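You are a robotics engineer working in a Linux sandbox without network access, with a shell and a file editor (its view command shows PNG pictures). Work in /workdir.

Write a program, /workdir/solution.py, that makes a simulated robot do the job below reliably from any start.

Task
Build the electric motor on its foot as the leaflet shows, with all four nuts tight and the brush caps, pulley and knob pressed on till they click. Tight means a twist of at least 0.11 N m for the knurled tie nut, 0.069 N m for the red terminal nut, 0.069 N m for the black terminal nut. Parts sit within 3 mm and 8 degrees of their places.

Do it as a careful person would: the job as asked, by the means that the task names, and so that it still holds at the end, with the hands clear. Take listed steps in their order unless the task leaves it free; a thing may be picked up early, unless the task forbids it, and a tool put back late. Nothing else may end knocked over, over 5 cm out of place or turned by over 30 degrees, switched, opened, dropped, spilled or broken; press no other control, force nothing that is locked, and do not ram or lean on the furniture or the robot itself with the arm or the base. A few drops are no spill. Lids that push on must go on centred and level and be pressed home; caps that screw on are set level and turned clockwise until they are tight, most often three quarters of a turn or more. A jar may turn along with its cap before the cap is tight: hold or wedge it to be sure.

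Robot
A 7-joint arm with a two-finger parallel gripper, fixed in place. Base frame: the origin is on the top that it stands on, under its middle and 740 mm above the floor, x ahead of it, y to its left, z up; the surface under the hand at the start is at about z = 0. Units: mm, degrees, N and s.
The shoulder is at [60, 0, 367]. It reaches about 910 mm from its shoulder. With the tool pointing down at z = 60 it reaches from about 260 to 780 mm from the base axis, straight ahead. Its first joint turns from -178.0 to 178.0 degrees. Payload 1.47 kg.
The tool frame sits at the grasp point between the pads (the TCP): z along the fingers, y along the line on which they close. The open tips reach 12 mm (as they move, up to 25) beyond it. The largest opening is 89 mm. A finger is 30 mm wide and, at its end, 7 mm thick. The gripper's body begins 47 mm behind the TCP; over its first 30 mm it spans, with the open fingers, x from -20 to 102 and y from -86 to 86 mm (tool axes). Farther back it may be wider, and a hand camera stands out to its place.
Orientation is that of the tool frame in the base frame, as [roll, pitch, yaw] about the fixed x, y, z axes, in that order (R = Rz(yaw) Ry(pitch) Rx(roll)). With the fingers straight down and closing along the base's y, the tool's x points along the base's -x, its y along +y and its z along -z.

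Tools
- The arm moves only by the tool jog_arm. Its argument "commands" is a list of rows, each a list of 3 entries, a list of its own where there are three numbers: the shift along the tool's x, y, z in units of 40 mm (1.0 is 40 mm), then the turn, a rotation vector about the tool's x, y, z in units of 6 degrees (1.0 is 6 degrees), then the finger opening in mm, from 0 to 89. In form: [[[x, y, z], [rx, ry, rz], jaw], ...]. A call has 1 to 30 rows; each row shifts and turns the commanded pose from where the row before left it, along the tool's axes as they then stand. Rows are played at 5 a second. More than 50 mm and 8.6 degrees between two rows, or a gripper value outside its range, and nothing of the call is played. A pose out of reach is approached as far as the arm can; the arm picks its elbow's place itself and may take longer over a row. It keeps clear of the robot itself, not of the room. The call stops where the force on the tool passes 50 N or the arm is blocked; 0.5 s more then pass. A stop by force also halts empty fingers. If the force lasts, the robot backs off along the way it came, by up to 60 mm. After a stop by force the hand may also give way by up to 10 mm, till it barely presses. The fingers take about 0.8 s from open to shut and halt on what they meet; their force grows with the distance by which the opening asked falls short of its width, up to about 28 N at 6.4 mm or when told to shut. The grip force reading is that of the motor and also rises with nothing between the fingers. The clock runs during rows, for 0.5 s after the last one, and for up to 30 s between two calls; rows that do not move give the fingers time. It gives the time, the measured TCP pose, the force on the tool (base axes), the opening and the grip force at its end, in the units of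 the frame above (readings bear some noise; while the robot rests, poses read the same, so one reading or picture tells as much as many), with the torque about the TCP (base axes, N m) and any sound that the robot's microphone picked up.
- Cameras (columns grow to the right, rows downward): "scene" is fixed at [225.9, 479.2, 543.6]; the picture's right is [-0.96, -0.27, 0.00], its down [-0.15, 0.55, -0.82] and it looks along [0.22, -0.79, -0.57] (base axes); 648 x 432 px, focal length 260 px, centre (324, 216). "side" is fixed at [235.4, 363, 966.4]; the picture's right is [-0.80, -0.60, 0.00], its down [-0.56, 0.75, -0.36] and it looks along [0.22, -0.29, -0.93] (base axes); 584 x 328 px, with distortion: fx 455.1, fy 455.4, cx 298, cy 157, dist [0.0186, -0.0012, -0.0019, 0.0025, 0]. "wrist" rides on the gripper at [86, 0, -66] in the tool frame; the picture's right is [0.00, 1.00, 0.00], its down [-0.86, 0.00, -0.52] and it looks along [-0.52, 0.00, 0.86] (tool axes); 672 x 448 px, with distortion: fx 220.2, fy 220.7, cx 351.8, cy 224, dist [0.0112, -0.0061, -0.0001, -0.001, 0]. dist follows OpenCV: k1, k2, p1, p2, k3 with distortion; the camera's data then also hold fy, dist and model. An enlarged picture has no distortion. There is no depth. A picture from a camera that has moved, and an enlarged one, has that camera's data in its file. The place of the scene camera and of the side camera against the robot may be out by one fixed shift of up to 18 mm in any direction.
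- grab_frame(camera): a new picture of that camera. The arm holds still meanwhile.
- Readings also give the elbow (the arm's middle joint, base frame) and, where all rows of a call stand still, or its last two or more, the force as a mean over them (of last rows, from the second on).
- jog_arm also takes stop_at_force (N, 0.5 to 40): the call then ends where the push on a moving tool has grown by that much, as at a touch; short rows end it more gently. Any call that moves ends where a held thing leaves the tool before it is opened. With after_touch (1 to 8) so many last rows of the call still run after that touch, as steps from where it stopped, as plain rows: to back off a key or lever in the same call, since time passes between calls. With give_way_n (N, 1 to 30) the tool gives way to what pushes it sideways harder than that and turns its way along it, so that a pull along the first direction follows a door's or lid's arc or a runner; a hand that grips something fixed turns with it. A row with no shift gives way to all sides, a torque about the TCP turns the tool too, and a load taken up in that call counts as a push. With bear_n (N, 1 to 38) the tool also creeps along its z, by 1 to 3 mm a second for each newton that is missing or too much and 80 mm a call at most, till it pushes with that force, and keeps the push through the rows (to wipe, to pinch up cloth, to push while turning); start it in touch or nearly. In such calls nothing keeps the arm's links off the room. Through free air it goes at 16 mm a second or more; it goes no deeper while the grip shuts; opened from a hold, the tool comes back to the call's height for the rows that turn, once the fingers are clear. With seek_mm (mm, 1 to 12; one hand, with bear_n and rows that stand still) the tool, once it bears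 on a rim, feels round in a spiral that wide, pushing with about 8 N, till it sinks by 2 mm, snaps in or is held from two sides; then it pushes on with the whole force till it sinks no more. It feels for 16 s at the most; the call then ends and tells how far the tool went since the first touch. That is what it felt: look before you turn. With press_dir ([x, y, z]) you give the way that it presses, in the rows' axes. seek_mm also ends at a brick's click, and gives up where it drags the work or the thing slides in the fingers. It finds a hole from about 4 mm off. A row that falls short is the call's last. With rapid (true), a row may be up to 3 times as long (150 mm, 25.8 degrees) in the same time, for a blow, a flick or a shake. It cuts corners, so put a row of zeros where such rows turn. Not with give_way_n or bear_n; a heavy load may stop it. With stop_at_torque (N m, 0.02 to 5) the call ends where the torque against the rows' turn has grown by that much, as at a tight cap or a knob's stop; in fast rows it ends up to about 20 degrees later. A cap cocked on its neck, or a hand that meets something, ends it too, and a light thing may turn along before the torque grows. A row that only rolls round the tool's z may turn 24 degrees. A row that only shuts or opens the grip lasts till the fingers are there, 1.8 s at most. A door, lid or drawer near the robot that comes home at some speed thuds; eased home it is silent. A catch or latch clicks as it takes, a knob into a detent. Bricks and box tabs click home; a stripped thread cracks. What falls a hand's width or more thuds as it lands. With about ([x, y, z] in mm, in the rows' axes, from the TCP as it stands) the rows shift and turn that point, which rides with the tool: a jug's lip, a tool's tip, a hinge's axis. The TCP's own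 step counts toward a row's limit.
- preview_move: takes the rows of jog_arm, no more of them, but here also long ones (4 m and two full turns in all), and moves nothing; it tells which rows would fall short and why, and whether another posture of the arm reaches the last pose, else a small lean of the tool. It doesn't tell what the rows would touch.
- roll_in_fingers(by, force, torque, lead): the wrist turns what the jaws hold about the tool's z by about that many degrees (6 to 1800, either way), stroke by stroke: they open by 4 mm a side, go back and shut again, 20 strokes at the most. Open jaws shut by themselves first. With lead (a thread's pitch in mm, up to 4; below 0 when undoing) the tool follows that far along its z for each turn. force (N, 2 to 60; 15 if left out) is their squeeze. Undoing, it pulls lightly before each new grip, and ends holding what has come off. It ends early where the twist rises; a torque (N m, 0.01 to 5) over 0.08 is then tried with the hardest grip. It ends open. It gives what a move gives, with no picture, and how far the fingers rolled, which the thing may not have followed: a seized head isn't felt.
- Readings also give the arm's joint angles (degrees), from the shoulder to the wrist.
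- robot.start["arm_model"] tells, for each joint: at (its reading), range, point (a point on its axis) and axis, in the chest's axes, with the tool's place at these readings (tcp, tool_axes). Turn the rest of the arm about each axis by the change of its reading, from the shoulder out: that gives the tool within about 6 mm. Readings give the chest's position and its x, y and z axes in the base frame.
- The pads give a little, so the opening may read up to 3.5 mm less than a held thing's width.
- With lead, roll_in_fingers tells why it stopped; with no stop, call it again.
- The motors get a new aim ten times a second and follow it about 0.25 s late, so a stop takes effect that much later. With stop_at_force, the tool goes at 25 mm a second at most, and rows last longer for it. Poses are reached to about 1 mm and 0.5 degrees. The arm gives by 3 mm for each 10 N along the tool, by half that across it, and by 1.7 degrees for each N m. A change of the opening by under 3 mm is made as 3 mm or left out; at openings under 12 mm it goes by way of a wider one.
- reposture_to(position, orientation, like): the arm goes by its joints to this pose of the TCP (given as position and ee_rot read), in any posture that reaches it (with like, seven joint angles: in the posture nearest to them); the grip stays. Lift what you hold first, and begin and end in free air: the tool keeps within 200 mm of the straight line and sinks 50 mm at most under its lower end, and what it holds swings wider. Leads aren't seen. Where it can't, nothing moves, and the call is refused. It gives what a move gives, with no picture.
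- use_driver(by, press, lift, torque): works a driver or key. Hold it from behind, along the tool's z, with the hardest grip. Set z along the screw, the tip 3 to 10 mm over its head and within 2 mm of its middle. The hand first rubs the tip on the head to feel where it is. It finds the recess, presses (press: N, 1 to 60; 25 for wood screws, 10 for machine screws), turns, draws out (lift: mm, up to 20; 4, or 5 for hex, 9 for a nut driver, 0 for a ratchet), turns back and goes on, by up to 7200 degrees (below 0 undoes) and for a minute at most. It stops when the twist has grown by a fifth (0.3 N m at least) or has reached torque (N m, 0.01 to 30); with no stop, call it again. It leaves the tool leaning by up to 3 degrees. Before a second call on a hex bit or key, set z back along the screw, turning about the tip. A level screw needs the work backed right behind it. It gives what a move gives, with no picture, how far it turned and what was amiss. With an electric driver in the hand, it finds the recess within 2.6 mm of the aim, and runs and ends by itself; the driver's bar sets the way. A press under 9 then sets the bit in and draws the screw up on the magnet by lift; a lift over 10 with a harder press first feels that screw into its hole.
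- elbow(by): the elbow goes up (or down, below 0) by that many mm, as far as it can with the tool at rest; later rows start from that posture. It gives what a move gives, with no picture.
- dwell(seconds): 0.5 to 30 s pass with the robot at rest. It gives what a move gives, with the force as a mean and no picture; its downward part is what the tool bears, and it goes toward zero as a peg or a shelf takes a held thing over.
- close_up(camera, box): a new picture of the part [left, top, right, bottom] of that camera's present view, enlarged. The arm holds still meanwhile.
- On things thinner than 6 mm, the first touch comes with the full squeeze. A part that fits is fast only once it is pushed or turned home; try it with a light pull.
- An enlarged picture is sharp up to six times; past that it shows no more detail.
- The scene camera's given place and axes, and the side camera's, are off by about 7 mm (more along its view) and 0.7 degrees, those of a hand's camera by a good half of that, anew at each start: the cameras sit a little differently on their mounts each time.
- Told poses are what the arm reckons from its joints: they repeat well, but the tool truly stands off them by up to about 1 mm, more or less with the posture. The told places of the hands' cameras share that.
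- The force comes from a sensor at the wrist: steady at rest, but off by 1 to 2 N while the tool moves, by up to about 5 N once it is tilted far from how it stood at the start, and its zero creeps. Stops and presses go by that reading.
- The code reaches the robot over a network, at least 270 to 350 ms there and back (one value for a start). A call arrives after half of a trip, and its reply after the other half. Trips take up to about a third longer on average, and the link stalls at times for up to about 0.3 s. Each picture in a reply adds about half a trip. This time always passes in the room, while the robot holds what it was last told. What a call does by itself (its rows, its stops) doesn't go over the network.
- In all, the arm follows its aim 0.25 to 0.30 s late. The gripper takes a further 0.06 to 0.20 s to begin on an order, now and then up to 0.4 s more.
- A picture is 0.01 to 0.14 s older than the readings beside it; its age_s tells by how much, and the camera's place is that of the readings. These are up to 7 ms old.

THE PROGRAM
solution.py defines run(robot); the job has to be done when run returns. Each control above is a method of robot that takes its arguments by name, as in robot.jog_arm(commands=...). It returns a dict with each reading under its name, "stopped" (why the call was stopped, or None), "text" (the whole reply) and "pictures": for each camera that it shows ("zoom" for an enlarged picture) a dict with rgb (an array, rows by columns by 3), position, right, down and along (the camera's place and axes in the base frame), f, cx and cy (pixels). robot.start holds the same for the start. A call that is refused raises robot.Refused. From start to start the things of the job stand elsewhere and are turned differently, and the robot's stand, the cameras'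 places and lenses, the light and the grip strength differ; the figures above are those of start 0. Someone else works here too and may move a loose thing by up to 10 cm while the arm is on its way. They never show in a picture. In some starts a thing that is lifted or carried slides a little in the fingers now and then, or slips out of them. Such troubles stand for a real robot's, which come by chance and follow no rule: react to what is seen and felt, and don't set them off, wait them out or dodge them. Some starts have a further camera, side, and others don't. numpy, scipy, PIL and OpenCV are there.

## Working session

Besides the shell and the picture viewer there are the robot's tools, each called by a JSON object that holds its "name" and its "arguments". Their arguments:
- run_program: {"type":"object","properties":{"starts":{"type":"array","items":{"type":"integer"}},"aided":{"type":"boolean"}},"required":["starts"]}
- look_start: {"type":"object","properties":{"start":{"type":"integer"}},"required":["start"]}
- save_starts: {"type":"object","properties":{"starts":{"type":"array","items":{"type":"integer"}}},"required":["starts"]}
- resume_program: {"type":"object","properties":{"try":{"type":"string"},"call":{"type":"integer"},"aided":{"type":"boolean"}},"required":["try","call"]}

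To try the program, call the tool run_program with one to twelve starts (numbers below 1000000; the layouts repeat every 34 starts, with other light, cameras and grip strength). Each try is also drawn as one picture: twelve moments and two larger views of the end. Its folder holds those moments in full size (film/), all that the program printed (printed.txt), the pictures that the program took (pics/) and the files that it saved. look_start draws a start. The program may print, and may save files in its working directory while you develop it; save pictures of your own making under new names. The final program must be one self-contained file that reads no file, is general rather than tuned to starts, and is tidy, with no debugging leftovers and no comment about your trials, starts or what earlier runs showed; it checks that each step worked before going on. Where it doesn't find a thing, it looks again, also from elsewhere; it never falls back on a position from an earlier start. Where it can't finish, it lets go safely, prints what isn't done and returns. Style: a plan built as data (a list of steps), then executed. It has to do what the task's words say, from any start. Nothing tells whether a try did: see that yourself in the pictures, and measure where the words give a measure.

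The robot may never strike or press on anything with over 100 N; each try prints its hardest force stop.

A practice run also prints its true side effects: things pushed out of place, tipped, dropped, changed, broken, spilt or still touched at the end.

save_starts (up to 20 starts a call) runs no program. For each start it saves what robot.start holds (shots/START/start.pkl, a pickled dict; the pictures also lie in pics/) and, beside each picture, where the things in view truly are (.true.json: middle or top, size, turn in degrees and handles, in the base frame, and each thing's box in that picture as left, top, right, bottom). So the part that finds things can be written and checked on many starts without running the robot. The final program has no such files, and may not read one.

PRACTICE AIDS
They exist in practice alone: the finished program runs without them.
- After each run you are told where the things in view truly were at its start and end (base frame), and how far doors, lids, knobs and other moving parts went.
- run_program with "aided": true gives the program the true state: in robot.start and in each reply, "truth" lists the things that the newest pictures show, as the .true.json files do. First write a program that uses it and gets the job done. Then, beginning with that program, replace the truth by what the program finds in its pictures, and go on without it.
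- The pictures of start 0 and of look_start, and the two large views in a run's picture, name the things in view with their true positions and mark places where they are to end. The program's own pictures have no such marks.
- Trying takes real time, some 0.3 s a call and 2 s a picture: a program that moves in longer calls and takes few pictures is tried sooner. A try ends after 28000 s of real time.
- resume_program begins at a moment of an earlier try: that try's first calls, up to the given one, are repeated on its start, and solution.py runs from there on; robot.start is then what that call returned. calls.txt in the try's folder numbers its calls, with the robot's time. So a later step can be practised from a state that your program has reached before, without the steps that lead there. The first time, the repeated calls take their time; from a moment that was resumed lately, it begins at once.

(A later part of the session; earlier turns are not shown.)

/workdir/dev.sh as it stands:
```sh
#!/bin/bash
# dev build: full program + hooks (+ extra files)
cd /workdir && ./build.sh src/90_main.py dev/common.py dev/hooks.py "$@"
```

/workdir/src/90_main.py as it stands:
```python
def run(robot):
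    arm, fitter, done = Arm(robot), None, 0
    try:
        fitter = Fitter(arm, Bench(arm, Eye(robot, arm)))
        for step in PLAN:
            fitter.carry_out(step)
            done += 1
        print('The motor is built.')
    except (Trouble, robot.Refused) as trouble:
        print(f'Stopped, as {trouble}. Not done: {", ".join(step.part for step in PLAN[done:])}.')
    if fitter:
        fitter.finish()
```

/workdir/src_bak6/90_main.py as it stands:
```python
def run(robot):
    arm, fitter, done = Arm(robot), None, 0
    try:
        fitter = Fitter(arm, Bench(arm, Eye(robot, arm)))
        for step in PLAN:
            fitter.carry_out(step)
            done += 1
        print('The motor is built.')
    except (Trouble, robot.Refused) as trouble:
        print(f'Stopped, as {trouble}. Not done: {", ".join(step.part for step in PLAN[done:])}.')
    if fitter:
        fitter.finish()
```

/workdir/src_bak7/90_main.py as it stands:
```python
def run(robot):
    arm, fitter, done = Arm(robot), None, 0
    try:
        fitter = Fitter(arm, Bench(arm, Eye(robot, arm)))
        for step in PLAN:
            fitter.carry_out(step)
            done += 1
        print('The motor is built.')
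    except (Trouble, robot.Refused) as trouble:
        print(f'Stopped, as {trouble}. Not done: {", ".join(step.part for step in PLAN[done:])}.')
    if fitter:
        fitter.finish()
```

```bash
cd /workdir && cat dev/x_slip.py dev/x_res.py dev/x_stop.py; ls dev; cat src/70_survey.py
```

```text
# practice only: lets parts fall somewhere on their way, as a slip would
P_DROP=.5; NEAR=.55; SKIP_SCREW=True
_carry=Fitter.carry; _done=set()
def _carry2(f,pose):
    arm,b=f.arm,f.bench; i=_S['i']; R=np.random.default_rng(int(abs(b.foot.p[0]*1000))+i)
    if i in _done or R.random()>(P_DROP(i) if callable(P_DROP) else P_DROP): return _carry(f,pose)
    _done.add(i); goal=pose*f.in_hand.inverse(); load=f.in_hand(skin_of(f.held.kind))
    up,down=plan_route(arm,b.room(),goal,np.vstack([hand_points(round(arm.gap)+1,round(arm.gap)),load]))
    arm.go(*up[2::2],up[-1]); J=postures_between(arm.joints,f.linkage.posture(down[0]))
    path=[f.linkage.place(J[0]+s*(J[-1]-J[0]))[0] for s in np.linspace(0,1,60)]
    d=np.array([np.linalg.norm((p.p-path[-1].p)[:2]) for p in path])
    k=int(np.argmin(abs(d-R.uniform(0,min(90,d[0]) if R.random()<NEAR else d[0])))); k=min(k,58)
    arm.swing(path[k]); way=unit(path[-1].p-path[k].p)*min(R.uniform(5,40),d[k])
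    rows,g=arm.rows([arm.aim.shifted(way)],max(np.linalg.norm(way)/4,.1)); w=arm.gap
    for r in rows: r[2]=min(w+25,89)
    arm.read(arm.robot.jog_arm(commands=rows)); arm.aim=arm.tool; arm.play(max(w-8,0),None,None)
    tr('SAB drop',f.held.kind,b.foot.inside((arm.tool*f.in_hand).p).round())
    raise Trouble('the arm was held up on its way')
Fitter.carry=_carry2
_co=Fitter.carry_out
def _co2(f,step): _S['i']=PLAN.index(step); _co(f,step)
Fitter.carry_out=_co2
if SKIP_SCREW: Fitter.screw=lambda f,step,nut:None
_run2=run
def run(robot):
    global RESUME
    if robot.start['time']>1:
        _S['spy']=spy=Spy(robot)
        for p in sorted(glob.glob('/workdir/runs/%s/state_*.pkl'%RUNS),key=os.path.getmtime):
            n=p.split('state_')[1][:-4]
            if not os.path.exists(os.path.dirname(p)+'/trace.txt'): continue
            line=[l for l in open(os.path.dirname(p)+'/trace.txt') if ' STEP %s '%n in l]
            if line and abs(int(line[0].split()[1][1:])-robot.start['time'])<1.5:
                if np.linalg.norm(load_state(p,spy)['f'].arm.tool.p-robot.start['position'])<1: RESUME=p; break
        else: raise SystemExit('no state')
    _run2(robot)
RUNS='0[3-9]*'
def EXTRA(f):
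    i=int(RESUME.split('state_')[1][:-4])
    for step in PLAN[i:i+NSTEPS]: f.carry_out(step)
    print('done')
NSTEPS=2
ba0.py
cache.py
cam0.py
common.py
e1.py
e2.py
e2_0.pkl
e2_1.pkl
e3.py
e4.py
e5.py
ed.py
examines.pkl
f1.py
f2.py
f3.py
f4.py
f5.py
f6.py
f7.py
feet.pkl
g1.py
g2.py
g3.py
g4.py
g5.py
g6.py
g7.py
h1.py
h2.py
holds.pkl
hooks.py
k1.py
k2.py
k3.py
k4.py
k5.py
k6.py
l1.py
l2.py
lib.py
m1.py
m2.py
m3.py
m4.py
m5.py
m6.py
r.py
r1.py
s1.py
s2.py
st1.py
t1.py
t2.py
t3.py
t_foot.py
v1.py
w1.py
w2.py
x0.py
x_007.npy
x_a.py
x_drop.py
x_flip.py
x_look.py
x_probe.py
x_res.py
x_sab.py
x_slip.py
x_stop.py
x_survey.py
x_torq.py
x_w.py
# ---------------------------------------------------------------- looking the bench over

LOOKOUTS = [None, (450, 0), (300, 330), (300, -330)]


def spot_foot(arm, eye, lookout):
    """Roughly where the cameras show the foot, with the hand as at the start or high over a lookout; else None."""
    views = eye.wide
    if lookout:
        place = vec(lookout, SKY + 50)
        arm.play(arm.linkage.within_reach(arm.tool.at_height(place[2])))
        arm.swing(Pose(place, pointing_down(arm.linkage.bearing_of(place))))
        views = {name: eye.frame(name) for name in eye.wide}
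    guesses = [(likeness, name, pose) for name, view in views.items() for likeness, pose in guess_feet(view)]
    for _, name, guess in sorted(guesses, key=lambda guess: -guess[0]):
        view = eye.look_at(guess([0, 0, PLATE_TOP]), 200, name)
        foot = lay_on_holes(view, guess)
        if len(find_holes(view, foot)[0]) >= 15:
            return foot
    return None


def circle_foot(arm, eye, foot):
    """Measures the foot and the hand camera's mount from several sides. Gives the foot's pose and the pictures."""
    arm.play(arm.linkage.within_reach(arm.tool.at_height(max(arm.tool.p[2], SKY + 50))))
    stances, views = [(SKY, 100, 0), (150, 100, 0), (170, 50, 20), (150, 0, 0), (170, -50, -20), (150, -100, 0)], []
    for height, twist, lean in stances:
        top = foot([0, 0, PLATE_TOP])
        arm.swing(eye.stance(top, height, arm.linkage.bearing_of(top) + twist, lean, -20 if views else 0))
        views.append(eye.look_at(top, 170))
        if len(views) == 1:
            foot, eye.mount, _ = fit_foot(views, foot, eye.mount)
    foot, eye.mount, _ = fit_foot(views, foot, eye.mount)
    return foot, views


def overhead(linkage, room, point):
    """The pose nearest to high over a point of the bench that leaves the arm at ease."""
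    shifts = lattice(*[np.arange(-320, 321, 40)] * 2).reshape(-1, 2)
    for shift in sorted(shifts, key=np.linalg.norm):
        spot = vec(point[:2] + shift, SKY)
        tool = Pose(spot, pointing_down(linkage.bearing_of(spot)))
        if min(linkage.slack(tool)) > 4 and room.around(tool(hand_points(WIDEST, WIDEST))) >= room.MARGINS[0]:
            return tool
    raise Trouble('a part of the bench is out of sight')


Finding = namedtuple('Finding', 'merit clarity pose')


class Bench:
    """What stands where, kept up to date by looking."""

    WHOLE = lattice(spread(-380, 300, 170), spread(-220, 200, 140))
    NEARBY = lattice([-70, 70], [-55, 55])
    KIT = [step.part for step in PLAN] + ['brush block', 'spare block']

    def __init__(self, arm, eye):
        self.arm, self.eye, self.last_seen = arm, eye, None
        self.loose, self.built, self.doubted, self.taken = [], [], [], []
        tiles = self.measure_foot()
        for view in tiles:
            view.camera = view.told * eye.mount
        self.colour = bench_colour(self.foot, tiles)
        mosaic = Mosaic(self.foot, tiles, self.colour)
        self.range = Room.cover(np.add(slab(1040, 640), [-20, -40]))
        self.take_stock(mosaic)
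        self.ground = mosaic.ground(self.loose)
        complete = not self.missing() and not any(thing.unsure for thing in self.loose)
        self.range &= self.ground <= (0 if complete else 90)

    def measure_foot(self):
        """Settles where the foot is and how the hand's camera sits. Gives close-ups of the whole bench."""
        arm, eye = self.arm, self.eye
        for lookout in LOOKOUTS:
            eye.mount = Pose()
            rough = spot_foot(arm, eye, lookout)
            if rough:
                self.foot, views = circle_foot(arm, eye, rough)
                tiles = self.tiles(self.WHOLE, Room(self.foot))
                views += best_views(tiles, self.foot([0, 0, PLATE_TOP]), 6)
                self.foot, eye.mount, counts = fit_foot(views, self.foot, eye.mount)
                if sum(count > 30 for count in counts) >= 5:
                    return tiles
        raise Trouble('the foot is not to be seen')

    def tiles(self, grid, room):
        """Close-ups from high above of the bench around these points of the foot's frame."""
        tiles, points = [], self.foot(with_z(np.vstack([row[::(-1) ** i] for i, row in enumerate(grid)]), 0))
        for point in points[STAND[0].beyond(points[:, :2]) > -50]:
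            try:
                travel(self.arm, room, overhead(self.arm.linkage, Room(self.foot), point), WIDEST)
            except Trouble as trouble:
                print(f'A look is left out: {trouble}.')
                continue
            tiles.append(self.eye.look_at(point, 260))
        if not tiles:
            raise Trouble('the bench cannot be looked at')
        return tiles

    def missing(self):
        kinds = list(self.KIT)
        for thing in self.loose + self.built:
            if thing.kind in kinds:
                kinds.remove(thing.kind)
        return kinds

    def take_stock(self, mosaic):
        """Strikes off the things that the mosaic doesn't bear out and adds the missing ones that it shows."""
        for thing in [thing for thing in self.loose if not in_block(thing) and not mosaic.bears_out(thing)]:
            self.take(thing)
        if 'brush block' in self.missing():
            self.loose = [thing for thing in self.loose if not in_block(thing)]
        others = [kind for kind in self.missing() if kind != 'carbon brush']
        found = mosaic.find(others, self.loose + self.built, self.doubted, self.range)
        self.loose += found + [Thing('carbon brush', block.pose * flat(x, 0, 4))
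                               for block in found if block.kind == 'brush block' for x in BRUSH_HOLES]
        brushes = [kind for kind in self.missing() if kind == 'carbon brush']
        self.loose += mosaic.find(brushes, self.loose + self.built, self.doubted, self.range)

    def search(self, grid):
        known = list(self.loose)
        self.take_stock(Mosaic(self.foot, self.tiles(grid, self.room()), self.colour))
        for thing in self.loose:
            thing.unsure |= thing not in known

    def take(self, thing):
        """Notes that a thing is no longer where it stood."""
        self.loose.remove(thing)
        self.taken.append(Thing(thing.kind, thing.pose))

    def miss(self, point):
        """Notes where something went missing."""
        self.last_seen = self.foot.inside(point)[:2]

    def doubt(self, thing):
        """Notes that a thing and its surroundings need another look."""
        thing.unsure = True
        self.miss(thing.pose.p)

    def locate(self, kind):
        """A loose thing of this kind. What has gone missing is looked for nearby, then all over the bench."""
        grids = [self.WHOLE, self.WHOLE + [60, -60]]
        for attempt in range(9):
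            if attempt % 3 == 2 and grids:
                self.search(grids.pop(0))
            elif self.last_seen is not None:
                self.search(self.last_seen + self.NEARBY)
            self.last_seen = None
            while kind in self.missing() and grids:
                self.search(grids.pop(0))
            things = [thing for thing in self.loose if thing.kind == kind]
            if not things:
                break
            thing = min(things, key=lambda thing: (not thing.unsure, np.linalg.norm(thing.pose.p - self.foot.p)))
            if not thing.unsure or self.examine(thing):
                self.ground[surroundings(self.foot, [thing.body])] = 0
                return thing
            self.take(thing)
            self.doubted.append(thing)
            self.miss(thing.pose.p)
        raise Trouble('it is not to be seen')

    def bodies(self, but=None):
        rests = [(gone.pose.at_height(0), PLATE_REST) for gone in self.taken
                 if gone.kind == 'brush plate' and gone.upright and gone.pose.p[2] > 5]
        return [(self.foot, FOOT)] + rests + [thing.body for thing in self.loose + self.built if thing is not but]

    def room(self, but=None):
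        return Room(self.foot, self.ground, self.bodies(but))

    def screens(self, thing):
        """The bodies that might hide a part of this thing."""
        return [(pose, solids) for pose, solids in self.bodies(thing) if np.linalg.norm(pose.p - thing.pose.p) < 170]

    def picture_of(self, thing, margin=22):
        return self.eye.look_at(thing.middle, 1.2 * np.ptp(skin_of(thing.kind), axis=0).max() + margin)

    def stance_for(self, room, point, twist):
        """The nearest pose with room for the hand from which the camera, on this side of it, sees a point."""
        linkage, body = self.arm.linkage, hand_points(40, 40)
        for height in range(55, 260, 20):
            for lean in (0, 25, -25, 45, -45, -60):
                axes = spin(linkage.bearing_of(point)) @ turn([0, -lean, 0]) @ pointing_down(twist)
                tool = Pose(point - height * axes[:, 2], axes)
                if (min(linkage.slack(tool)) > 4 and room.around(tool(body), 10) >= 6
                        and not hidden(point[None], self.eye.camera_at(tool).p, [(Pose(), ROBOT)])[0]
                        and approachable(linkage, room, tool, body)):
                    return tool
        return None

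    def pictures_around(self, thing):
        """Close-ups of a thing from up to three sides."""
        room, views = self.room(), []
        top = vec(thing.middle[:2], thing.pose(skin_of(thing.kind))[:, 2].max())
        for stance in filter(None, [self.stance_for(room, top, twist) for twist in (110, 0, -110)]):
            try:
                travel(self.arm, room, stance, 40)
            except Trouble as trouble:
                print(f'A look is left out: {trouble}.')
                continue
            views.append(self.picture_of(thing, 30))
        return views

    def fit(self, thing, views, freedom, reach):
        return fit_edges(views, thing.solids, thing.pose, freedom, steps_from(reach), self.screens(thing))

    def gauge(self, thing, view, lowest, highest):
        """How much higher than thought the thing is, within these bounds, and how clearly that is seen."""
        rises, screens = spread(lowest, highest, 0.5), self.screens(thing)
        sights = [sharpness(view, thing.solids, thing.pose.raised(rise), screens) for rise in rises]
        clarity = [sharp @ telling / (telling.sum() + 3) for sharp, telling in sights]
        return rises[np.argmax(clarity)], max(clarity)

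    def examine(self, thing):
        """Measures from several sides how a thing has come to rest. Returns whether it is there at all."""
        views, screens, kind, guess = self.pictures_around(thing), self.screens(thing), thing.kind, thing.pose
        if not views:
            return False
        guesses = [guess.shifted(vec(shift, 0)) for shift in [(0, 0), *ring(6, 6)]]
        best = likeliest(kind, views, screens, guesses)
        if best.clarity < 0.55:
            others = tumbles(thing, views) if thing.grip.closing is None else other_rests(thing)
            best = likeliest(kind, views, screens, [best.pose, *others], 4)
        if kind not in ALIKE_ENDS + ('armature',):
            turned = [end_for_end(kind, best.pose, shift) for shift in (0, -4, 4, -8)]
            other = likeliest(kind, views, screens, turned + [end_for_end(kind, pose) for pose in guesses])
            best = likeliest(kind, views, screens, [best.pose, end_for_end(kind, other.pose)])
            best = other if other.merit > best.merit + 0.04 * abs(best.merit) else best
        elif best.pose.lean > 120:
            best = best._replace(pose=end_for_end(kind, best.pose))
        best = appraise(Thing(kind, squared_up(Thing(kind, best.pose))), views, screens)
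        thing.unsure = best.clarity < 0.42
        thing.pose = guess if thing.unsure else best.pose
        return not thing.unsure


def appraise(thing, views, screens):
    """How well the pictures bear a thing out where it is."""
    sharp = np.hstack([sharpness(view, thing.solids, thing.pose, screens)[0] for view in views])
    sharp = sharp * ends_match(thing, views, screens)
    if thing.clashes(screens):
        return Finding(-1000, 0, thing.pose)
    return Finding((sharp - 0.35).sum(), sharp.sum() / (len(sharp) + 3), thing.pose)


def likeliest(kind, views, screens, guesses, reach=2.5):
    """The pose near any of the guesses that suits the pictures best, and how well."""
    def fitted(guess, reach):
        pose = fit_edges(views, SHAPES[kind], guess, [3, 3, 3, 8, 8, 8], steps_from(reach), screens).pose
        return appraise(Thing(kind, pose), views, screens)

    best = max((fitted(guess, reach) for guess in guesses), key=lambda finding: finding.merit)
    for reach in (4, 2.5, 1.5):
        best = max(best, fitted(best.pose, reach), key=lambda finding: finding.merit)
    return best


def other_rests(thing):
    """The poses in which a thing might rest at about the same spot."""
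    kind, skin, poses = thing.kind, skin_of(thing.kind), []
    for tilt, _ in RESTS[kind]:
        rest = resting(kind, tilt, thing.pose(skin)[:, 2].min())
        rest = rest.shifted(vec(-rest(skin.mean(0))[:2], 0))
        poses += [flat(*thing.middle[:2], 0, yaw) * rest for yaw in range(0, 360, 20)]
    return poses


def tumbles(thing, views, count=16):
    """Poses near a round thing's own, tilted any way, in which its outline is seen best."""
    middle, size = skin_of(thing.kind).mean(0), max(solid.radius for solid in thing.solids)
    shifts = lattice(*[np.linspace(-1, 1, 15)] * 3).reshape(-1, 3)
    shifts = shifts[np.linalg.norm(shifts, axis=1) <= 1] * (8 + 0.7 * size)
    scales = [view.scale(thing.middle) for view in views]
    fields = [smoothed(edge_field(cv2.resize(view.tone(0.3 * scale), None, fx=1 / scale, fy=1 / scale)), 1.2)
              for view, scale in zip(views, scales)]
    found = []
    for axis in directions(int(120 + 20 * size)):
        axes = turn(np.degrees(np.arccos(axis[2])) * unit(np.cross(UP, axis)))
        pose, score = Pose(thing.middle - axes @ middle, axes), np.zeros(len(shifts))
        for view, scale, field in zip(views, scales, fields):
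            points, normals = view.edges(thing.solids, pose, 1 + size / 5)
            cells = np.int32((view.project(pose(points) + shifts[:, None]) + 0.5) / scale)
            edges = field.take(cells @ [1, field.shape[1]], mode='clip')
            score += (edges @ np.complex64(normals @ [1j, 1]).conj() ** 2).real
        found.append((score.max(), pose.shifted(shifts[score.argmax()])))
    return [pose for _, pose in sorted(found, key=lambda entry: -entry[0])[:count]]


def in_block(thing):
    return thing.kind == 'carbon brush' and thing.pose.lean < 8 and abs(thing.pose.p[2] - 4) < 1.8


def squared_up(thing):
    """The thing's pose, set exactly upright, level or on the bench where it nearly is so."""
    pose, skin = thing.pose, skin_of(thing.kind)
    off = wrap(pose.lean, 90)
    if abs(off) < 150 / np.ptp(skin, axis=0).max() ** 1.2:
        axes = turn(off * unit(np.cross(pose.R[:, 2], UP))) @ pose.R
        pose = Pose(thing.middle - axes @ skin.mean(0), axes)
    lowest = pose(skin)[:, 2].min()
    return pose.raised(-lowest) if abs(lowest) < 1.8 else pose
```

```bash
cd /workdir && sed -i 's/^P_DROP=.*/P_DROP=.33; NEAR=.55; SKIP_SCREW=True/' dev/x_slip.py && ./dev.sh dev/x_slip.py
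```

```text
2353 solution.py
```

{"name": "run_program", "arguments": {"starts": [208,209,210,211,212,213,214,215]}}

```text
start 208: the program ran to its end; ended at 6696 s after 3901 calls; force stops 0; side effects: none; picture: runs/061_start208/film.png
truly, at the start (base frame, mm): steel spacer middle [162.0, 406.0, 6.0], turned 140.0 degrees; brass spacer middle [323.0, 353.0, 8.0], turned 164.0 degrees; steel spacer middle [370.0, 207.0, 6.0], turned 121.0 degrees; brass spacer middle [237.0, 238.0, 8.0], turned 82.0 degrees; field core middle [8.0, 373.0, 9.0], turned 57.0 degrees; field coil middle [257.0, 86.0, 22.0], turned -93.0 degrees; motor armature middle [214.0, 186.0, 43.0], turned 28.0 degrees; brush plate middle [619.0, 273.0, 15.0], turned 24.0 degrees; carbon brush middle [237.0, 353.0, 16.0], turned -37.0 degrees; copper switch wheel middle [607.0, 118.0, 6.0], turned -115.0 degrees; knurled tie nut middle [374.0, 393.0, 5.0], turned 25.0 degrees; knurled tie nut middle [588.0, 195.0, 5.0], turned -73.0 degrees; brush cap middle [398.0, 55.0, 8.0], turned 124.0 degrees; brush cap middle [690.0, 145.0, 8.0], turned -14.0 degrees; teal motor pulley middle [722.0, 381.0, 7.0], turned 179.0 degrees; cream switch knob middle [545.0, 175.0, 7.0], turned 111.0 degrees
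truly, at the end (base frame, mm): steel spacer middle [492.0, 297.0, 20.0], turned 130.0 degrees; brass spacer middle [408.0, 297.0, 52.0], turned -152.0 degrees; steel spacer middle [409.0, 297.0, 20.0], turned 94.0 degrees; brass spacer middle [492.0, 297.0, 52.0], turned 86.0 degrees; field core middle [451.0, 310.0, 35.0], turned 0.0 degrees; field coil middle [451.0, 338.0, 36.0], turned 0.0 degrees; motor armature middle [450.0, 297.0, 59.0], turned 20.0 degrees; brush plate middle [450.0, 297.0, 66.0], turned 0.0 degrees; copper switch wheel middle [607.0, 118.0, 6.0], turned -115.0 degrees; knurled tie nut middle [408.0, 297.0, 73.0], turned -64.0 degrees; knurled tie nut middle [492.0, 297.0, 73.0], turned -63.0 degrees; brush cap middle [450.0, 310.0, 74.0], turned 173.0 degrees; brush cap middle [450.0, 284.0, 74.0], turned 135.0 degrees; teal motor pulley middle [868.0, 339.0, 15.0], turned -7.0 degrees; cream switch knob middle [545.0, 175.0, 7.0], turned 111.0 degrees; red terminal nut middle [417.0, 186.0, 6.0], turned -123.0 degrees
The steel spacer: the arm was held up on its way.
The steel spacer: there is no room to take it.
The steel spacer: there is no room to take it.
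A look is left out: the way is blocked.
The steel spacer: it is not where it was.
The steel spacer: it is not where it was.
The steel spacer: it is not where it was.
The steel spacer: it is not where it was.
The field core: the arm was held up on its way.
The brass spacer: the arm was held up on its way.
The field coil: the arm was held up on its way.
The carbon brush: the arm was held up on its way.
The carbon brush: there is no room to take it.
The carbon brush: there is no room to take it.
The brush cap: it does not click.
The brush cap: it does not click.
The brush cap: the arm was held up on its way.
The brush cap: it does not go on.
The brush cap: it does not go on.
The brush cap: it does not go on.
The pulley: the arm was held up on its way.
The pulley: it is not to be seen.
The pulley: it is not to be seen.
The pulley: it is not to be seen.
The pulley: it is not to be seen.
The pulley: it is not to be seen.
The pulley: it is not to be seen.
The pulley: it is not to be seen.
The pulley: it is not to be seen.
The pulley: it is not to be seen.
The pulley: it is not to be seen.
The pulley: it is not to be seen.
Stopped, as the pulley could not be fitted. Not done: pulley, black nut, red nut, switch wheel, switch knob.

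start 209: the program ran to its end; ended at 2232 s after 1139 calls; force stops 0; side effects: none; picture: runs/061_start209/film.png
truly, at the start (base frame, mm): steel spacer middle [630.0, 84.0, 6.0], turned 174.0 degrees; brass spacer middle [402.0, 153.0, 8.0], turned 82.0 degrees; steel spacer middle [565.0, 380.0, 6.0], turned -178.0 degrees; brass spacer middle [629.0, 274.0, 8.0], turned 56.0 degrees; field core middle [536.0, 224.0, 9.0], turned -132.0 degrees; field coil middle [406.0, 273.0, 22.0], turned -6.0 degrees; motor armature middle [653.0, 318.0, 43.0], turned -123.0 degrees; brush plate middle [367.0, -82.0, 15.0], turned -128.0 degrees; copper switch wheel middle [469.0, -123.0, 6.0], turned 9.0 degrees; knurled tie nut middle [277.0, -54.0, 5.0], turned 171.0 degrees; knurled tie nut middle [282.0, -129.0, 5.0], turned -90.0 degrees; brush cap middle [377.0, 58.0, 8.0], turned 166.0 degrees; brush cap middle [166.0, -8.0, 8.0], turned 4.0 degrees; teal motor pulley middle [361.0, 179.0, 7.0], turned -128.0 degrees; cream switch knob middle [616.0, 433.0, 7.0], turned -26.0 degrees; red terminal nut middle [264.0, 27.0, 6.0], turned 1.0 degrees
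truly, at the end (base frame, mm): steel spacer middle [522.0, 102.0, 20.0], turned -175.0 degrees; brass spacer middle [522.0, 102.0, 52.0], turned 52.0 degrees; steel spacer middle [463.0, 43.0, 20.0], turned 122.0 degrees; brass spacer middle [463.0, 43.0, 52.0], turned -34.0 degrees; field core middle [502.0, 64.0, 35.0], turned -135.0 degrees; field coil middle [522.0, 44.0, 36.0], turned -135.0 degrees; motor armature middle [493.0, 73.0, 59.0], turned -143.0 degrees; brush plate middle [493.0, 73.0, 66.0], turned -135.0 degrees; carbon brush middle [484.0, 82.0, 68.0], turned 179.0 degrees; carbon brush middle [502.0, 63.0, 68.0], turned -100.0 degrees; copper switch wheel middle [469.0, -123.0, 6.0], turned 9.0 degrees; knurled tie nut middle [523.0, 102.0, 73.0], turned 178.0 degrees; knurled tie nut middle [463.0, 43.0, 73.0], turned -50.0 degrees; brush cap middle [474.0, 64.0, 71.0], turned 40.0 degrees; brush cap middle [166.0, -8.0, 8.0], turned 4.0 degrees; teal motor pulley middle [361.0, 179.0, 7.0], turned -128.0 degrees
The steel spacer: the arm was held up on its way.
The field core: the arm was held up on its way.
The brass spacer: the arm was held up on its way.
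The tie nut: the arm was held up on its way.
The brush cap: the arm was held up on its way.
The brush cap: it is not where it was.
The brush cap: the fingers did not close on it.
The brush cap: the fingers did not close on it.
The brush cap: the fingers did not close on it.
The brush cap: the fingers did not close on it.
The brush cap: the fingers met something.
The brush cap: it is not where it was.
The brush cap: the fingers did not close on it.
The brush cap: it is not where it was.
The brush cap: it is not where it was.
The brush cap: it is not where it was.
Stopped, as the brush cap could not be fitted. Not done: brush cap, brush cap, pulley, black nut, red nut, switch wheel, switch knob.

start 210: the program ran to its end; ended at 4274 s after 2574 calls; force stops 0; side effects: none; picture: runs/061_start210/film.png
truly, at the start (base frame, mm): steel spacer middle [631.0, 281.0, 6.0], turned 136.0 degrees; brass spacer middle [408.0, 220.0, 8.0], turned -59.0 degrees; steel spacer middle [374.0, 145.0, 6.0], turned -21.0 degrees; brass spacer middle [105.0, 352.0, 8.0], turned -48.0 degrees; field core middle [306.0, 273.0, 9.0], turned -23.0 degrees; field coil middle [174.0, 248.0, 22.0], turned -18.0 degrees; motor armature middle [391.0, 314.0, 37.0], turned 156.0 degrees; brush plate middle [661.0, 376.0, 15.0], turned 8.0 degrees; copper switch wheel middle [478.0, 417.0, 6.0], turned -61.0 degrees; knurled tie nut middle [445.0, 152.0, 5.0], turned -137.0 degrees; knurled tie nut middle [709.0, 63.0, 5.0], turned -146.0 degrees; brush cap middle [697.0, 479.0, 8.0], turned 63.0 degrees; brush cap middle [719.0, 435.0, 8.0], turned 114.0 degrees; teal motor pulley middle [774.0, 242.0, 7.0], turned 43.0 degrees; cream switch knob middle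 [252.0, 358.0, 7.0], turned 165.0 degrees; red terminal nut middle [646.0, 213.0, 6.0], turned 156.0 degrees
truly, at the end (base frame, mm): steel spacer middle [458.0, 297.0, 20.0], turned -170.0 degrees; brass spacer middle [458.0, 296.0, 52.0], turned -46.0 degrees; steel spacer middle [542.0, 297.0, 20.0], turned -11.0 degrees; brass spacer middle [542.0, 296.0, 52.0], turned -99.0 degrees; field core middle [500.0, 310.0, 35.0], turned 0.0 degrees; field coil middle [500.0, 338.0, 36.0], turned 0.0 degrees; motor armature middle [500.0, 297.0, 59.0], turned -149.0 degrees; brush plate middle [506.0, 333.0, 62.0], turned 0.0 degrees; copper switch wheel middle [481.0, 417.0, 6.0], turned -61.0 degrees; knurled tie nut middle [445.0, 152.0, 5.0], turned -137.0 degrees; knurled tie nut middle [709.0, 63.0, 5.0], turned -146.0 degrees; brush cap middle [697.0, 479.0, 8.0], turned 63.0 degrees; brush cap middle [719.0, 435.0, 8.0], turned 114.0 degrees; teal motor pulley middle [774.0, 242.0, 7.0], turned 43.0 degrees; cream switch knob middle [344.0, 352.0, 7.0], turned 171.0 degrees; red terminal nut middle [646.0, 213.0, 6.0], turned 156.0 degrees
The steel spacer: the arm was held up on its way.
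The steel spacer: there is no room to take it.
The steel spacer: there is no room to take it.
The steel spacer: there is no room to take it.
The armature: the arm was held up on its way.
The armature: it does not sit at its place.
The brush plate: the arm was held up on its way.
The brush plate: it is not to be seen.
The brush plate: it is not to be seen.
The brush plate: it is not to be seen.
The brush plate: it is not to be seen.
The brush plate: it is not to be seen.
The brush plate: it is not to be seen.
The brush plate: it is not to be seen.
The brush plate: it is not to be seen.
The brush plate: it is not to be seen.
The brush plate: it is not to be seen.
The brush plate: it is not to be seen.
Stopped, as the brush plate could not be fitted. Not done: brush plate, tie nut, tie nut, carbon brush, carbon brush, brush cap, brush cap, pulley, black nut, red nut, switch wheel, switch knob.

start 211: the program ran to its end; ended at 1799 s after 918 calls; force stops 0; side effects: none; picture: runs/061_start211/film.png
truly, at the start (base frame, mm): steel spacer middle [339.0, 88.0, 6.0], turned -139.0 degrees; brass spacer middle [271.0, 70.0, 8.0], turned -113.0 degrees; steel spacer middle [469.0, 404.0, 6.0], turned -139.0 degrees; brass spacer middle [273.0, -31.0, 8.0], turned 59.0 degrees; field core middle [256.0, 283.0, 9.0], turned -6.0 degrees; field coil middle [159.0, 374.0, 22.0], turned 70.0 degrees; motor armature middle [362.0, 40.0, 43.0], turned 21.0 degrees; brush plate middle [624.0, 223.0, 15.0], turned 28.0 degrees; copper switch wheel middle [600.0, 343.0, 6.0], turned -171.0 degrees; knurled tie nut middle [322.0, 198.0, 5.0], turned -56.0 degrees; knurled tie nut middle [309.0, 134.0, 5.0], turned 38.0 degrees; brush cap middle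 [467.0, 141.0, 8.0], turned -155.0 degrees; brush cap middle [720.0, 304.0, 8.0], turned -176.0 degrees; teal motor pulley middle [698.0, 410.0, 7.0], turned -175.0 degrees; cream switch knob middle [475.0, 360.0, 7.0], turned -172.0 degrees; red terminal nut middle [560.0, 10.0, 6.0], turned 113.0 degrees
truly, at the end (base frame, mm): steel spacer middle [493.0, 247.0, 20.0], turned -69.0 degrees; brass spacer middle [408.0, 247.0, 52.0], turned -90.0 degrees; steel spacer middle [408.0, 247.0, 20.0], turned -40.0 degrees; field core middle [450.0, 260.0, 35.0], turned 0.0 degrees; field coil middle [450.0, 288.0, 36.0], turned 0.0 degrees; motor armature middle [450.0, 247.0, 59.0], turned 43.0 degrees; brush plate middle [450.0, 247.0, 66.0], turned 180.0 degrees; copper switch wheel middle [498.0, 195.0, 23.0], turned 129.0 degrees; knurled tie nut middle [408.0, 247.0, 73.0], turned -56.0 degrees; knurled tie nut middle [492.0, 247.0, 73.0], turned 109.0 degrees; brush cap middle [450.0, 260.0, 74.0], turned -78.0 degrees; brush cap middle [450.0, 234.0, 74.0], turned -102.0 degrees; teal motor pulley middle [450.0, 247.0, 99.0], turned 163.0 degrees; cream switch knob middle [498.0, 195.0, 36.0], turned -107.0 degrees; red terminal nut middle [392.0, 195.0, 30.0], turned -159.0 degrees; black terminal nut middle [436.0, 195.0, 30.0], turned 59.0 degrees
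The field core: the arm was held up on its way.
The brush plate: the arm was held up on its way.
The tie nut: the arm stopped in row 5: the held thing left the tool.
The brush cap: the arm was held up on its way.
The switch knob: the arm was held up on its way.
The motor is built.

start 212: the program ran to its end; ended at 3609 s after 1847 calls; force stops 0; side effects: none; picture: runs/061_start212/film.png
truly, at the start (base frame, mm): steel spacer middle [444.0, 352.0, 6.0], turned 75.0 degrees; brass spacer middle [399.0, 179.0, 8.0], turned -150.0 degrees; steel spacer middle [139.0, 297.0, 6.0], turned 91.0 degrees; brass spacer middle [377.0, 109.0, 8.0], turned 20.0 degrees; field core middle [318.0, 234.0, 9.0], turned -1.0 degrees; field coil middle [243.0, 68.0, 22.0], turned -102.0 degrees; motor armature middle [273.0, 482.0, 43.0], turned 47.0 degrees; brush plate middle [662.0, 333.0, 15.0], turned 3.0 degrees; copper switch wheel middle [747.0, 202.0, 6.0], turned 22.0 degrees; knurled tie nut middle [731.0, 29.0, 5.0], turned 168.0 degrees; knurled tie nut middle [781.0, 320.0, 5.0], turned -18.0 degrees; brush cap middle [480.0, 160.0, 8.0], turned -151.0 degrees; brush cap middle [558.0, 333.0, 8.0], turned 89.0 degrees; teal motor pulley middle [394.0, 320.0, 7.0], turned 71.0 degrees; cream switch knob middle [416.0, 92.0, 7.0], turned 122.0 degrees; red terminal nut middle [661.0, 180.0, 6.0], turned -12.0 degrees
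truly, at the end (base frame, mm): steel spacer middle [458.0, 247.0, 20.0], turned 5.0 degrees; brass spacer middle [458.0, 247.0, 52.0], turned -137.0 degrees; steel spacer middle [543.0, 247.0, 20.0], turned 59.0 degrees; brass spacer middle [542.0, 247.0, 52.0], turned 19.0 degrees; field core middle [500.0, 260.0, 35.0], turned 0.0 degrees; field coil middle [501.0, 288.0, 36.0], turned 0.0 degrees; motor armature middle [500.0, 247.0, 59.0], turned -107.0 degrees; brush plate middle [501.0, 247.0, 66.0], turned 0.0 degrees; copper switch wheel middle [548.0, 195.0, 23.0], turned 45.0 degrees; knurled tie nut middle [542.0, 247.0, 73.0], turned 74.0 degrees; knurled tie nut middle [458.0, 247.0, 73.0], turned 10.0 degrees; brush cap middle [501.0, 260.0, 74.0], turned 41.0 degrees; brush cap middle [501.0, 234.0, 74.0], turned 101.0 degrees; teal motor pulley middle [500.0, 247.0, 99.0], turned 106.0 degrees; cream switch knob middle [548.0, 195.0, 36.0], turned 132.0 degrees; red terminal nut middle [442.0, 195.0, 30.0], turned -3.0 degrees
The steel spacer: the arm was held up on its way.
The steel spacer: it is not where it was.
The brass spacer: the arm was held up on its way.
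The armature: the arm was held up on its way.
The brush plate: the arm stopped in row 1: the held thing left the tool.
The tie nut: the arm was held up on its way.
The tie nut: the arm was held up on its way.
The tie nut: the arm stopped in row 1: the held thing left the tool.
The tie nut: the arm the held thing left the tool.
The tie nut: there is no room to take it.
The tie nut: there is no room to take it.
The carbon brush: the arm was held up on its way.
The carbon brush: the way is blocked.
The carbon brush: the way is blocked.
The brush cap: the arm was held up on its way.
The brush cap: the fingers did not close on it.
The brush cap: it does not click.
The brush cap: it does not click.
The switch wheel: the arm the held thing left the tool.
The switch wheel: it does not come up with the hand.
The motor is built.

start 213: the program ran to its end; ended at 2245 s after 1211 calls; force stops 0; side effects: none; picture: runs/061_start213/film.png
truly, at the start (base frame, mm): steel spacer middle [550.0, 360.0, 6.0], turned 137.0 degrees; brass spacer middle [331.0, 195.0, 8.0], turned -124.0 degrees; steel spacer middle [398.0, 61.0, 6.0], turned -49.0 degrees; brass spacer middle [294.0, 8.0, 8.0], turned 85.0 degrees; field core middle [289.0, 272.0, 9.0], turned -8.0 degrees; field coil middle [430.0, 159.0, 22.0], turned 6.0 degrees; motor armature middle [328.0, 141.0, 43.0], turned 62.0 degrees; brush plate middle [696.0, 272.0, 15.0], turned 28.0 degrees; carbon brush middle [425.0, 405.0, 16.0], turned 9.0 degrees; copper switch wheel middle [642.0, 183.0, 6.0], turned -103.0 degrees; knurled tie nut middle [462.0, 110.0, 5.0], turned -13.0 degrees; knurled tie nut middle [417.0, 316.0, 5.0], turned 143.0 degrees; brush cap middle [483.0, 415.0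, 8.0], turned -54.0 degrees; brush cap middle [612.0, 73.0, 8.0], turned 59.0 degrees; teal motor pulley middle [605.0, 289.0, 7.0], turned 32.0 degrees; cream switch knob middle [563.0, 75.0, 7.0], turned 66.0 degrees
truly, at the end (base frame, mm): steel spacer middle [458.0, 247.0, 20.0], turned 150.0 degrees; brass spacer middle [458.0, 247.0, 52.0], turned -151.0 degrees; steel spacer middle [543.0, 247.0, 20.0], turned -29.0 degrees; brass spacer middle [542.0, 246.0, 52.0], turned -116.0 degrees; field core middle [500.0, 259.0, 35.0], turned 0.0 degrees; field coil middle [500.0, 288.0, 36.0], turned -180.0 degrees; motor armature middle [500.0, 247.0, 59.0], turned 63.0 degrees; brush plate middle [500.0, 247.0, 66.0], turned 180.0 degrees; carbon brush middle [387.0, 399.0, 16.0], turned 10.0 degrees; carbon brush middle [425.0, 406.0, 16.0], turned 10.0 degrees; copper switch wheel middle [642.0, 183.0, 6.0], turned -103.0 degrees; knurled tie nut middle [629.0, -17.0, 10.0], turned 127.0 degrees; knurled tie nut middle [458.0, 247.0, 73.0], turned -3.0 degrees; brush cap middle [483.0, 415.0, 8.0], turned -54.0 degrees; brush cap middle [612.0, 73.0, 8.0], turned 59.0 degrees; teal motor pulley middle [605.0, 289.0, 7.0], turned 32.0 degrees
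The steel spacer: the arm was held up on its way.
The field core: the arm stopped in row 4: the held thing left the tool.
The brass spacer: the arm was held up on its way.
The field coil: the arm was held up on its way.
The brush plate: the arm was held up on its way.
The brush plate: the arm the held thing left the tool.
The tie nut: the arm was held up on its way.
The tie nut: the arm was held up on its way.
The tie nut: it is not where it was.
The tie nut: the fingers met something.
The tie nut: the fingers met something.
The tie nut: the fingers met something.
The tie nut: the fingers met something.
The tie nut: the fingers met something.
The tie nut: the fingers met something.
The tie nut: the fingers met something.
The tie nut: the fingers met something.
The tie nut: the fingers met something.
The tie nut: the fingers met something.
Stopped, as the tie nut could not be fitted. Not done: tie nut, carbon brush, carbon brush, brush cap, brush cap, pulley, black nut, red nut, switch wheel, switch knob.

start 214: the program ran to its end; ended at 2785 s after 1493 calls; force stops 0; side effects: none; picture: runs/061_start214/film.png
truly, at the start (base frame, mm): steel spacer middle [455.0, 177.0, 6.0], turned -92.0 degrees; brass spacer middle [421.0, -54.0, 8.0], turned 120.0 degrees; steel spacer middle [389.0, 250.0, 6.0], turned 76.0 degrees; brass spacer middle [544.0, 271.0, 8.0], turned 132.0 degrees; field core middle [337.0, 174.0, 9.0], turned 39.0 degrees; field coil middle [491.0, 411.0, 22.0], turned 161.0 degrees; motor armature middle [435.0, 277.0, 43.0], turned -106.0 degrees; brush plate middle [311.0, 2.0, 15.0], turned -140.0 degrees; carbon brush middle [673.0, 225.0, 16.0], turned -153.0 degrees; carbon brush middle [639.0, 208.0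, 16.0], turned -153.0 degrees; copper switch wheel middle [313.0, -105.0, 6.0], turned 143.0 degrees; knurled tie nut middle [549.0, 14.0, 5.0], turned -12.0 degrees; knurled tie nut middle [379.0, -201.0, 5.0], turned -60.0 degrees; brush cap middle [371.0, -62.0, 8.0], turned -32.0 degrees; brush cap middle [633.0, 97.0, 8.0], turned 42.0 degrees; teal motor pulley middle [295.0, 75.0, 7.0], turned 27.0 degrees
truly, at the end (base frame, mm): steel spacer middle [522.0, 102.0, 20.0], turned -33.0 degrees; brass spacer middle [523.0, 102.0, 52.0], turned 140.0 degrees; steel spacer middle [464.0, 43.0, 20.0], turned 46.0 degrees; brass spacer middle [502.0, 82.0, 30.0], turned -135.0 degrees; field core middle [502.0, 64.0, 35.0], turned -135.0 degrees; field coil middle [491.0, 411.0, 22.0], turned 161.0 degrees; motor armature middle [435.0, 277.0, 43.0], turned -106.0 degrees; brush plate middle [311.0, 2.0, 15.0], turned -140.0 degrees; carbon brush middle [673.0, 225.0, 16.0], turned -153.0 degrees; carbon brush middle [639.0, 208.0, 16.0], turned -153.0 degrees; copper switch wheel middle [313.0, -105.0, 6.0], turned 143.0 degrees; knurled tie nut middle [549.0, 14.0, 5.0], turned -12.0 degrees; knurled tie nut middle [379.0, -201.0, 5.0], turned -60.0 degrees; brush cap middle [371.0, -62.0, 8.0], turned -32.0 degrees; brush cap middle [633.0, 97.0, 8.0], turned 42.0 degrees; teal motor pulley middle [295.0, 75.0, 7.0], turned 27.0 degrees
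The brass spacer: the arm was held up on its way.
The brass spacer: it is not to be seen.
The brass spacer: the fingers did not close on it.
The brass spacer: the fingers did not close on it.
The brass spacer: the fingers did not close on it.
The brass spacer: the fingers did not close on it.
The brass spacer: the fingers did not close on it.
The brass spacer: the fingers did not close on it.
The brass spacer: the fingers did not close on it.
The brass spacer: the fingers did not close on it.
The brass spacer: the fingers did not close on it.
The brass spacer: the fingers did not close on it.
Stopped, as the brass spacer could not be fitted. Not done: brass spacer, field coil, armature, brush plate, tie nut, tie nut, carbon brush, carbon brush, brush cap, brush cap, pulley, black nut, red nut, switch wheel, switch knob.

start 215: the program ran to its end; ended at 2467 s after 1258 calls; force stops 0; side effects: none; picture: runs/061_start215/film.png
truly, at the start (base frame, mm): steel spacer middle [259.0, 315.0, 6.0], turned -150.0 degrees; brass spacer middle [220.0, 274.0, 8.0], turned 68.0 degrees; steel spacer middle [366.0, 264.0, 6.0], turned -91.0 degrees; brass spacer middle [231.0, 58.0, 8.0], turned 88.0 degrees; field core middle [471.0, 418.0, 9.0], turned -12.0 degrees; field coil middle [445.0, 161.0, 22.0], turned -59.0 degrees; motor armature middle [317.0, 289.0, 43.0], turned -162.0 degrees; brush plate middle [695.0, 367.0, 15.0], turned -12.0 degrees; copper switch wheel middle [537.0, 197.0, 6.0], turned -66.0 degrees; knurled tie nut middle [600.0, 371.0, 5.0], turned -146.0 degrees; knurled tie nut middle [686.0, 197.0, 5.0], turned 157.0 degrees; brush cap middle [368.0, 220.0, 8.0], turned 174.0 degrees; brush cap middle [647.0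, 48.0, 8.0], turned -92.0 degrees; teal motor pulley middle [598.0, 445.0, 7.0], turned -175.0 degrees; cream switch knob middle [249.0, 463.0, 7.0], turned -172.0 degrees; red terminal nut middle [619.0, 204.0, 6.0], turned 149.0 degrees
truly, at the end (base frame, mm): steel spacer middle [542.0, 297.0, 20.0], turned -119.0 degrees; brass spacer middle [458.0, 297.0, 52.0], turned 45.0 degrees; steel spacer middle [458.0, 297.0, 20.0], turned 92.0 degrees; brass spacer middle [542.0, 297.0, 52.0], turned 71.0 degrees; field core middle [500.0, 310.0, 35.0], turned 0.0 degrees; field coil middle [500.0, 338.0, 36.0], turned 0.0 degrees; motor armature middle [500.0, 297.0, 59.0], turned -95.0 degrees; brush plate middle [500.0, 297.0, 66.0], turned 0.0 degrees; copper switch wheel middle [548.0, 245.0, 23.0], turned 136.0 degrees; knurled tie nut middle [458.0, 297.0, 73.0], turned -5.0 degrees; knurled tie nut middle [542.0, 297.0, 73.0], turned 167.0 degrees; brush cap middle [500.0, 310.0, 74.0], turned -141.0 degrees; brush cap middle [500.0, 284.0, 74.0], turned -2.0 degrees; teal motor pulley middle [500.0, 297.0, 99.0], turned 124.0 degrees; cream switch knob middle [548.0, 245.0, 36.0], turned 128.0 degrees; red terminal nut middle [442.0, 245.0, 30.0], turned 129.0 degrees
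The steel spacer: the arm was held up on its way.
The steel spacer: the fingers met something.
The brass spacer: the arm was held up on its way.
The tie nut: the arm was held up on its way.
The tie nut: the fingers met something.
The carbon brush: the arm was held up on its way.
The brush cap: it does not click.
The brush cap: it does not click.
The brush cap: it does not click.
The pulley: the arm was held up on its way.
The black nut: the arm was held up on its way.
The red nut: the arm was held up on its way.
The switch wheel: the arm was held up on its way.
The motor is built.
```

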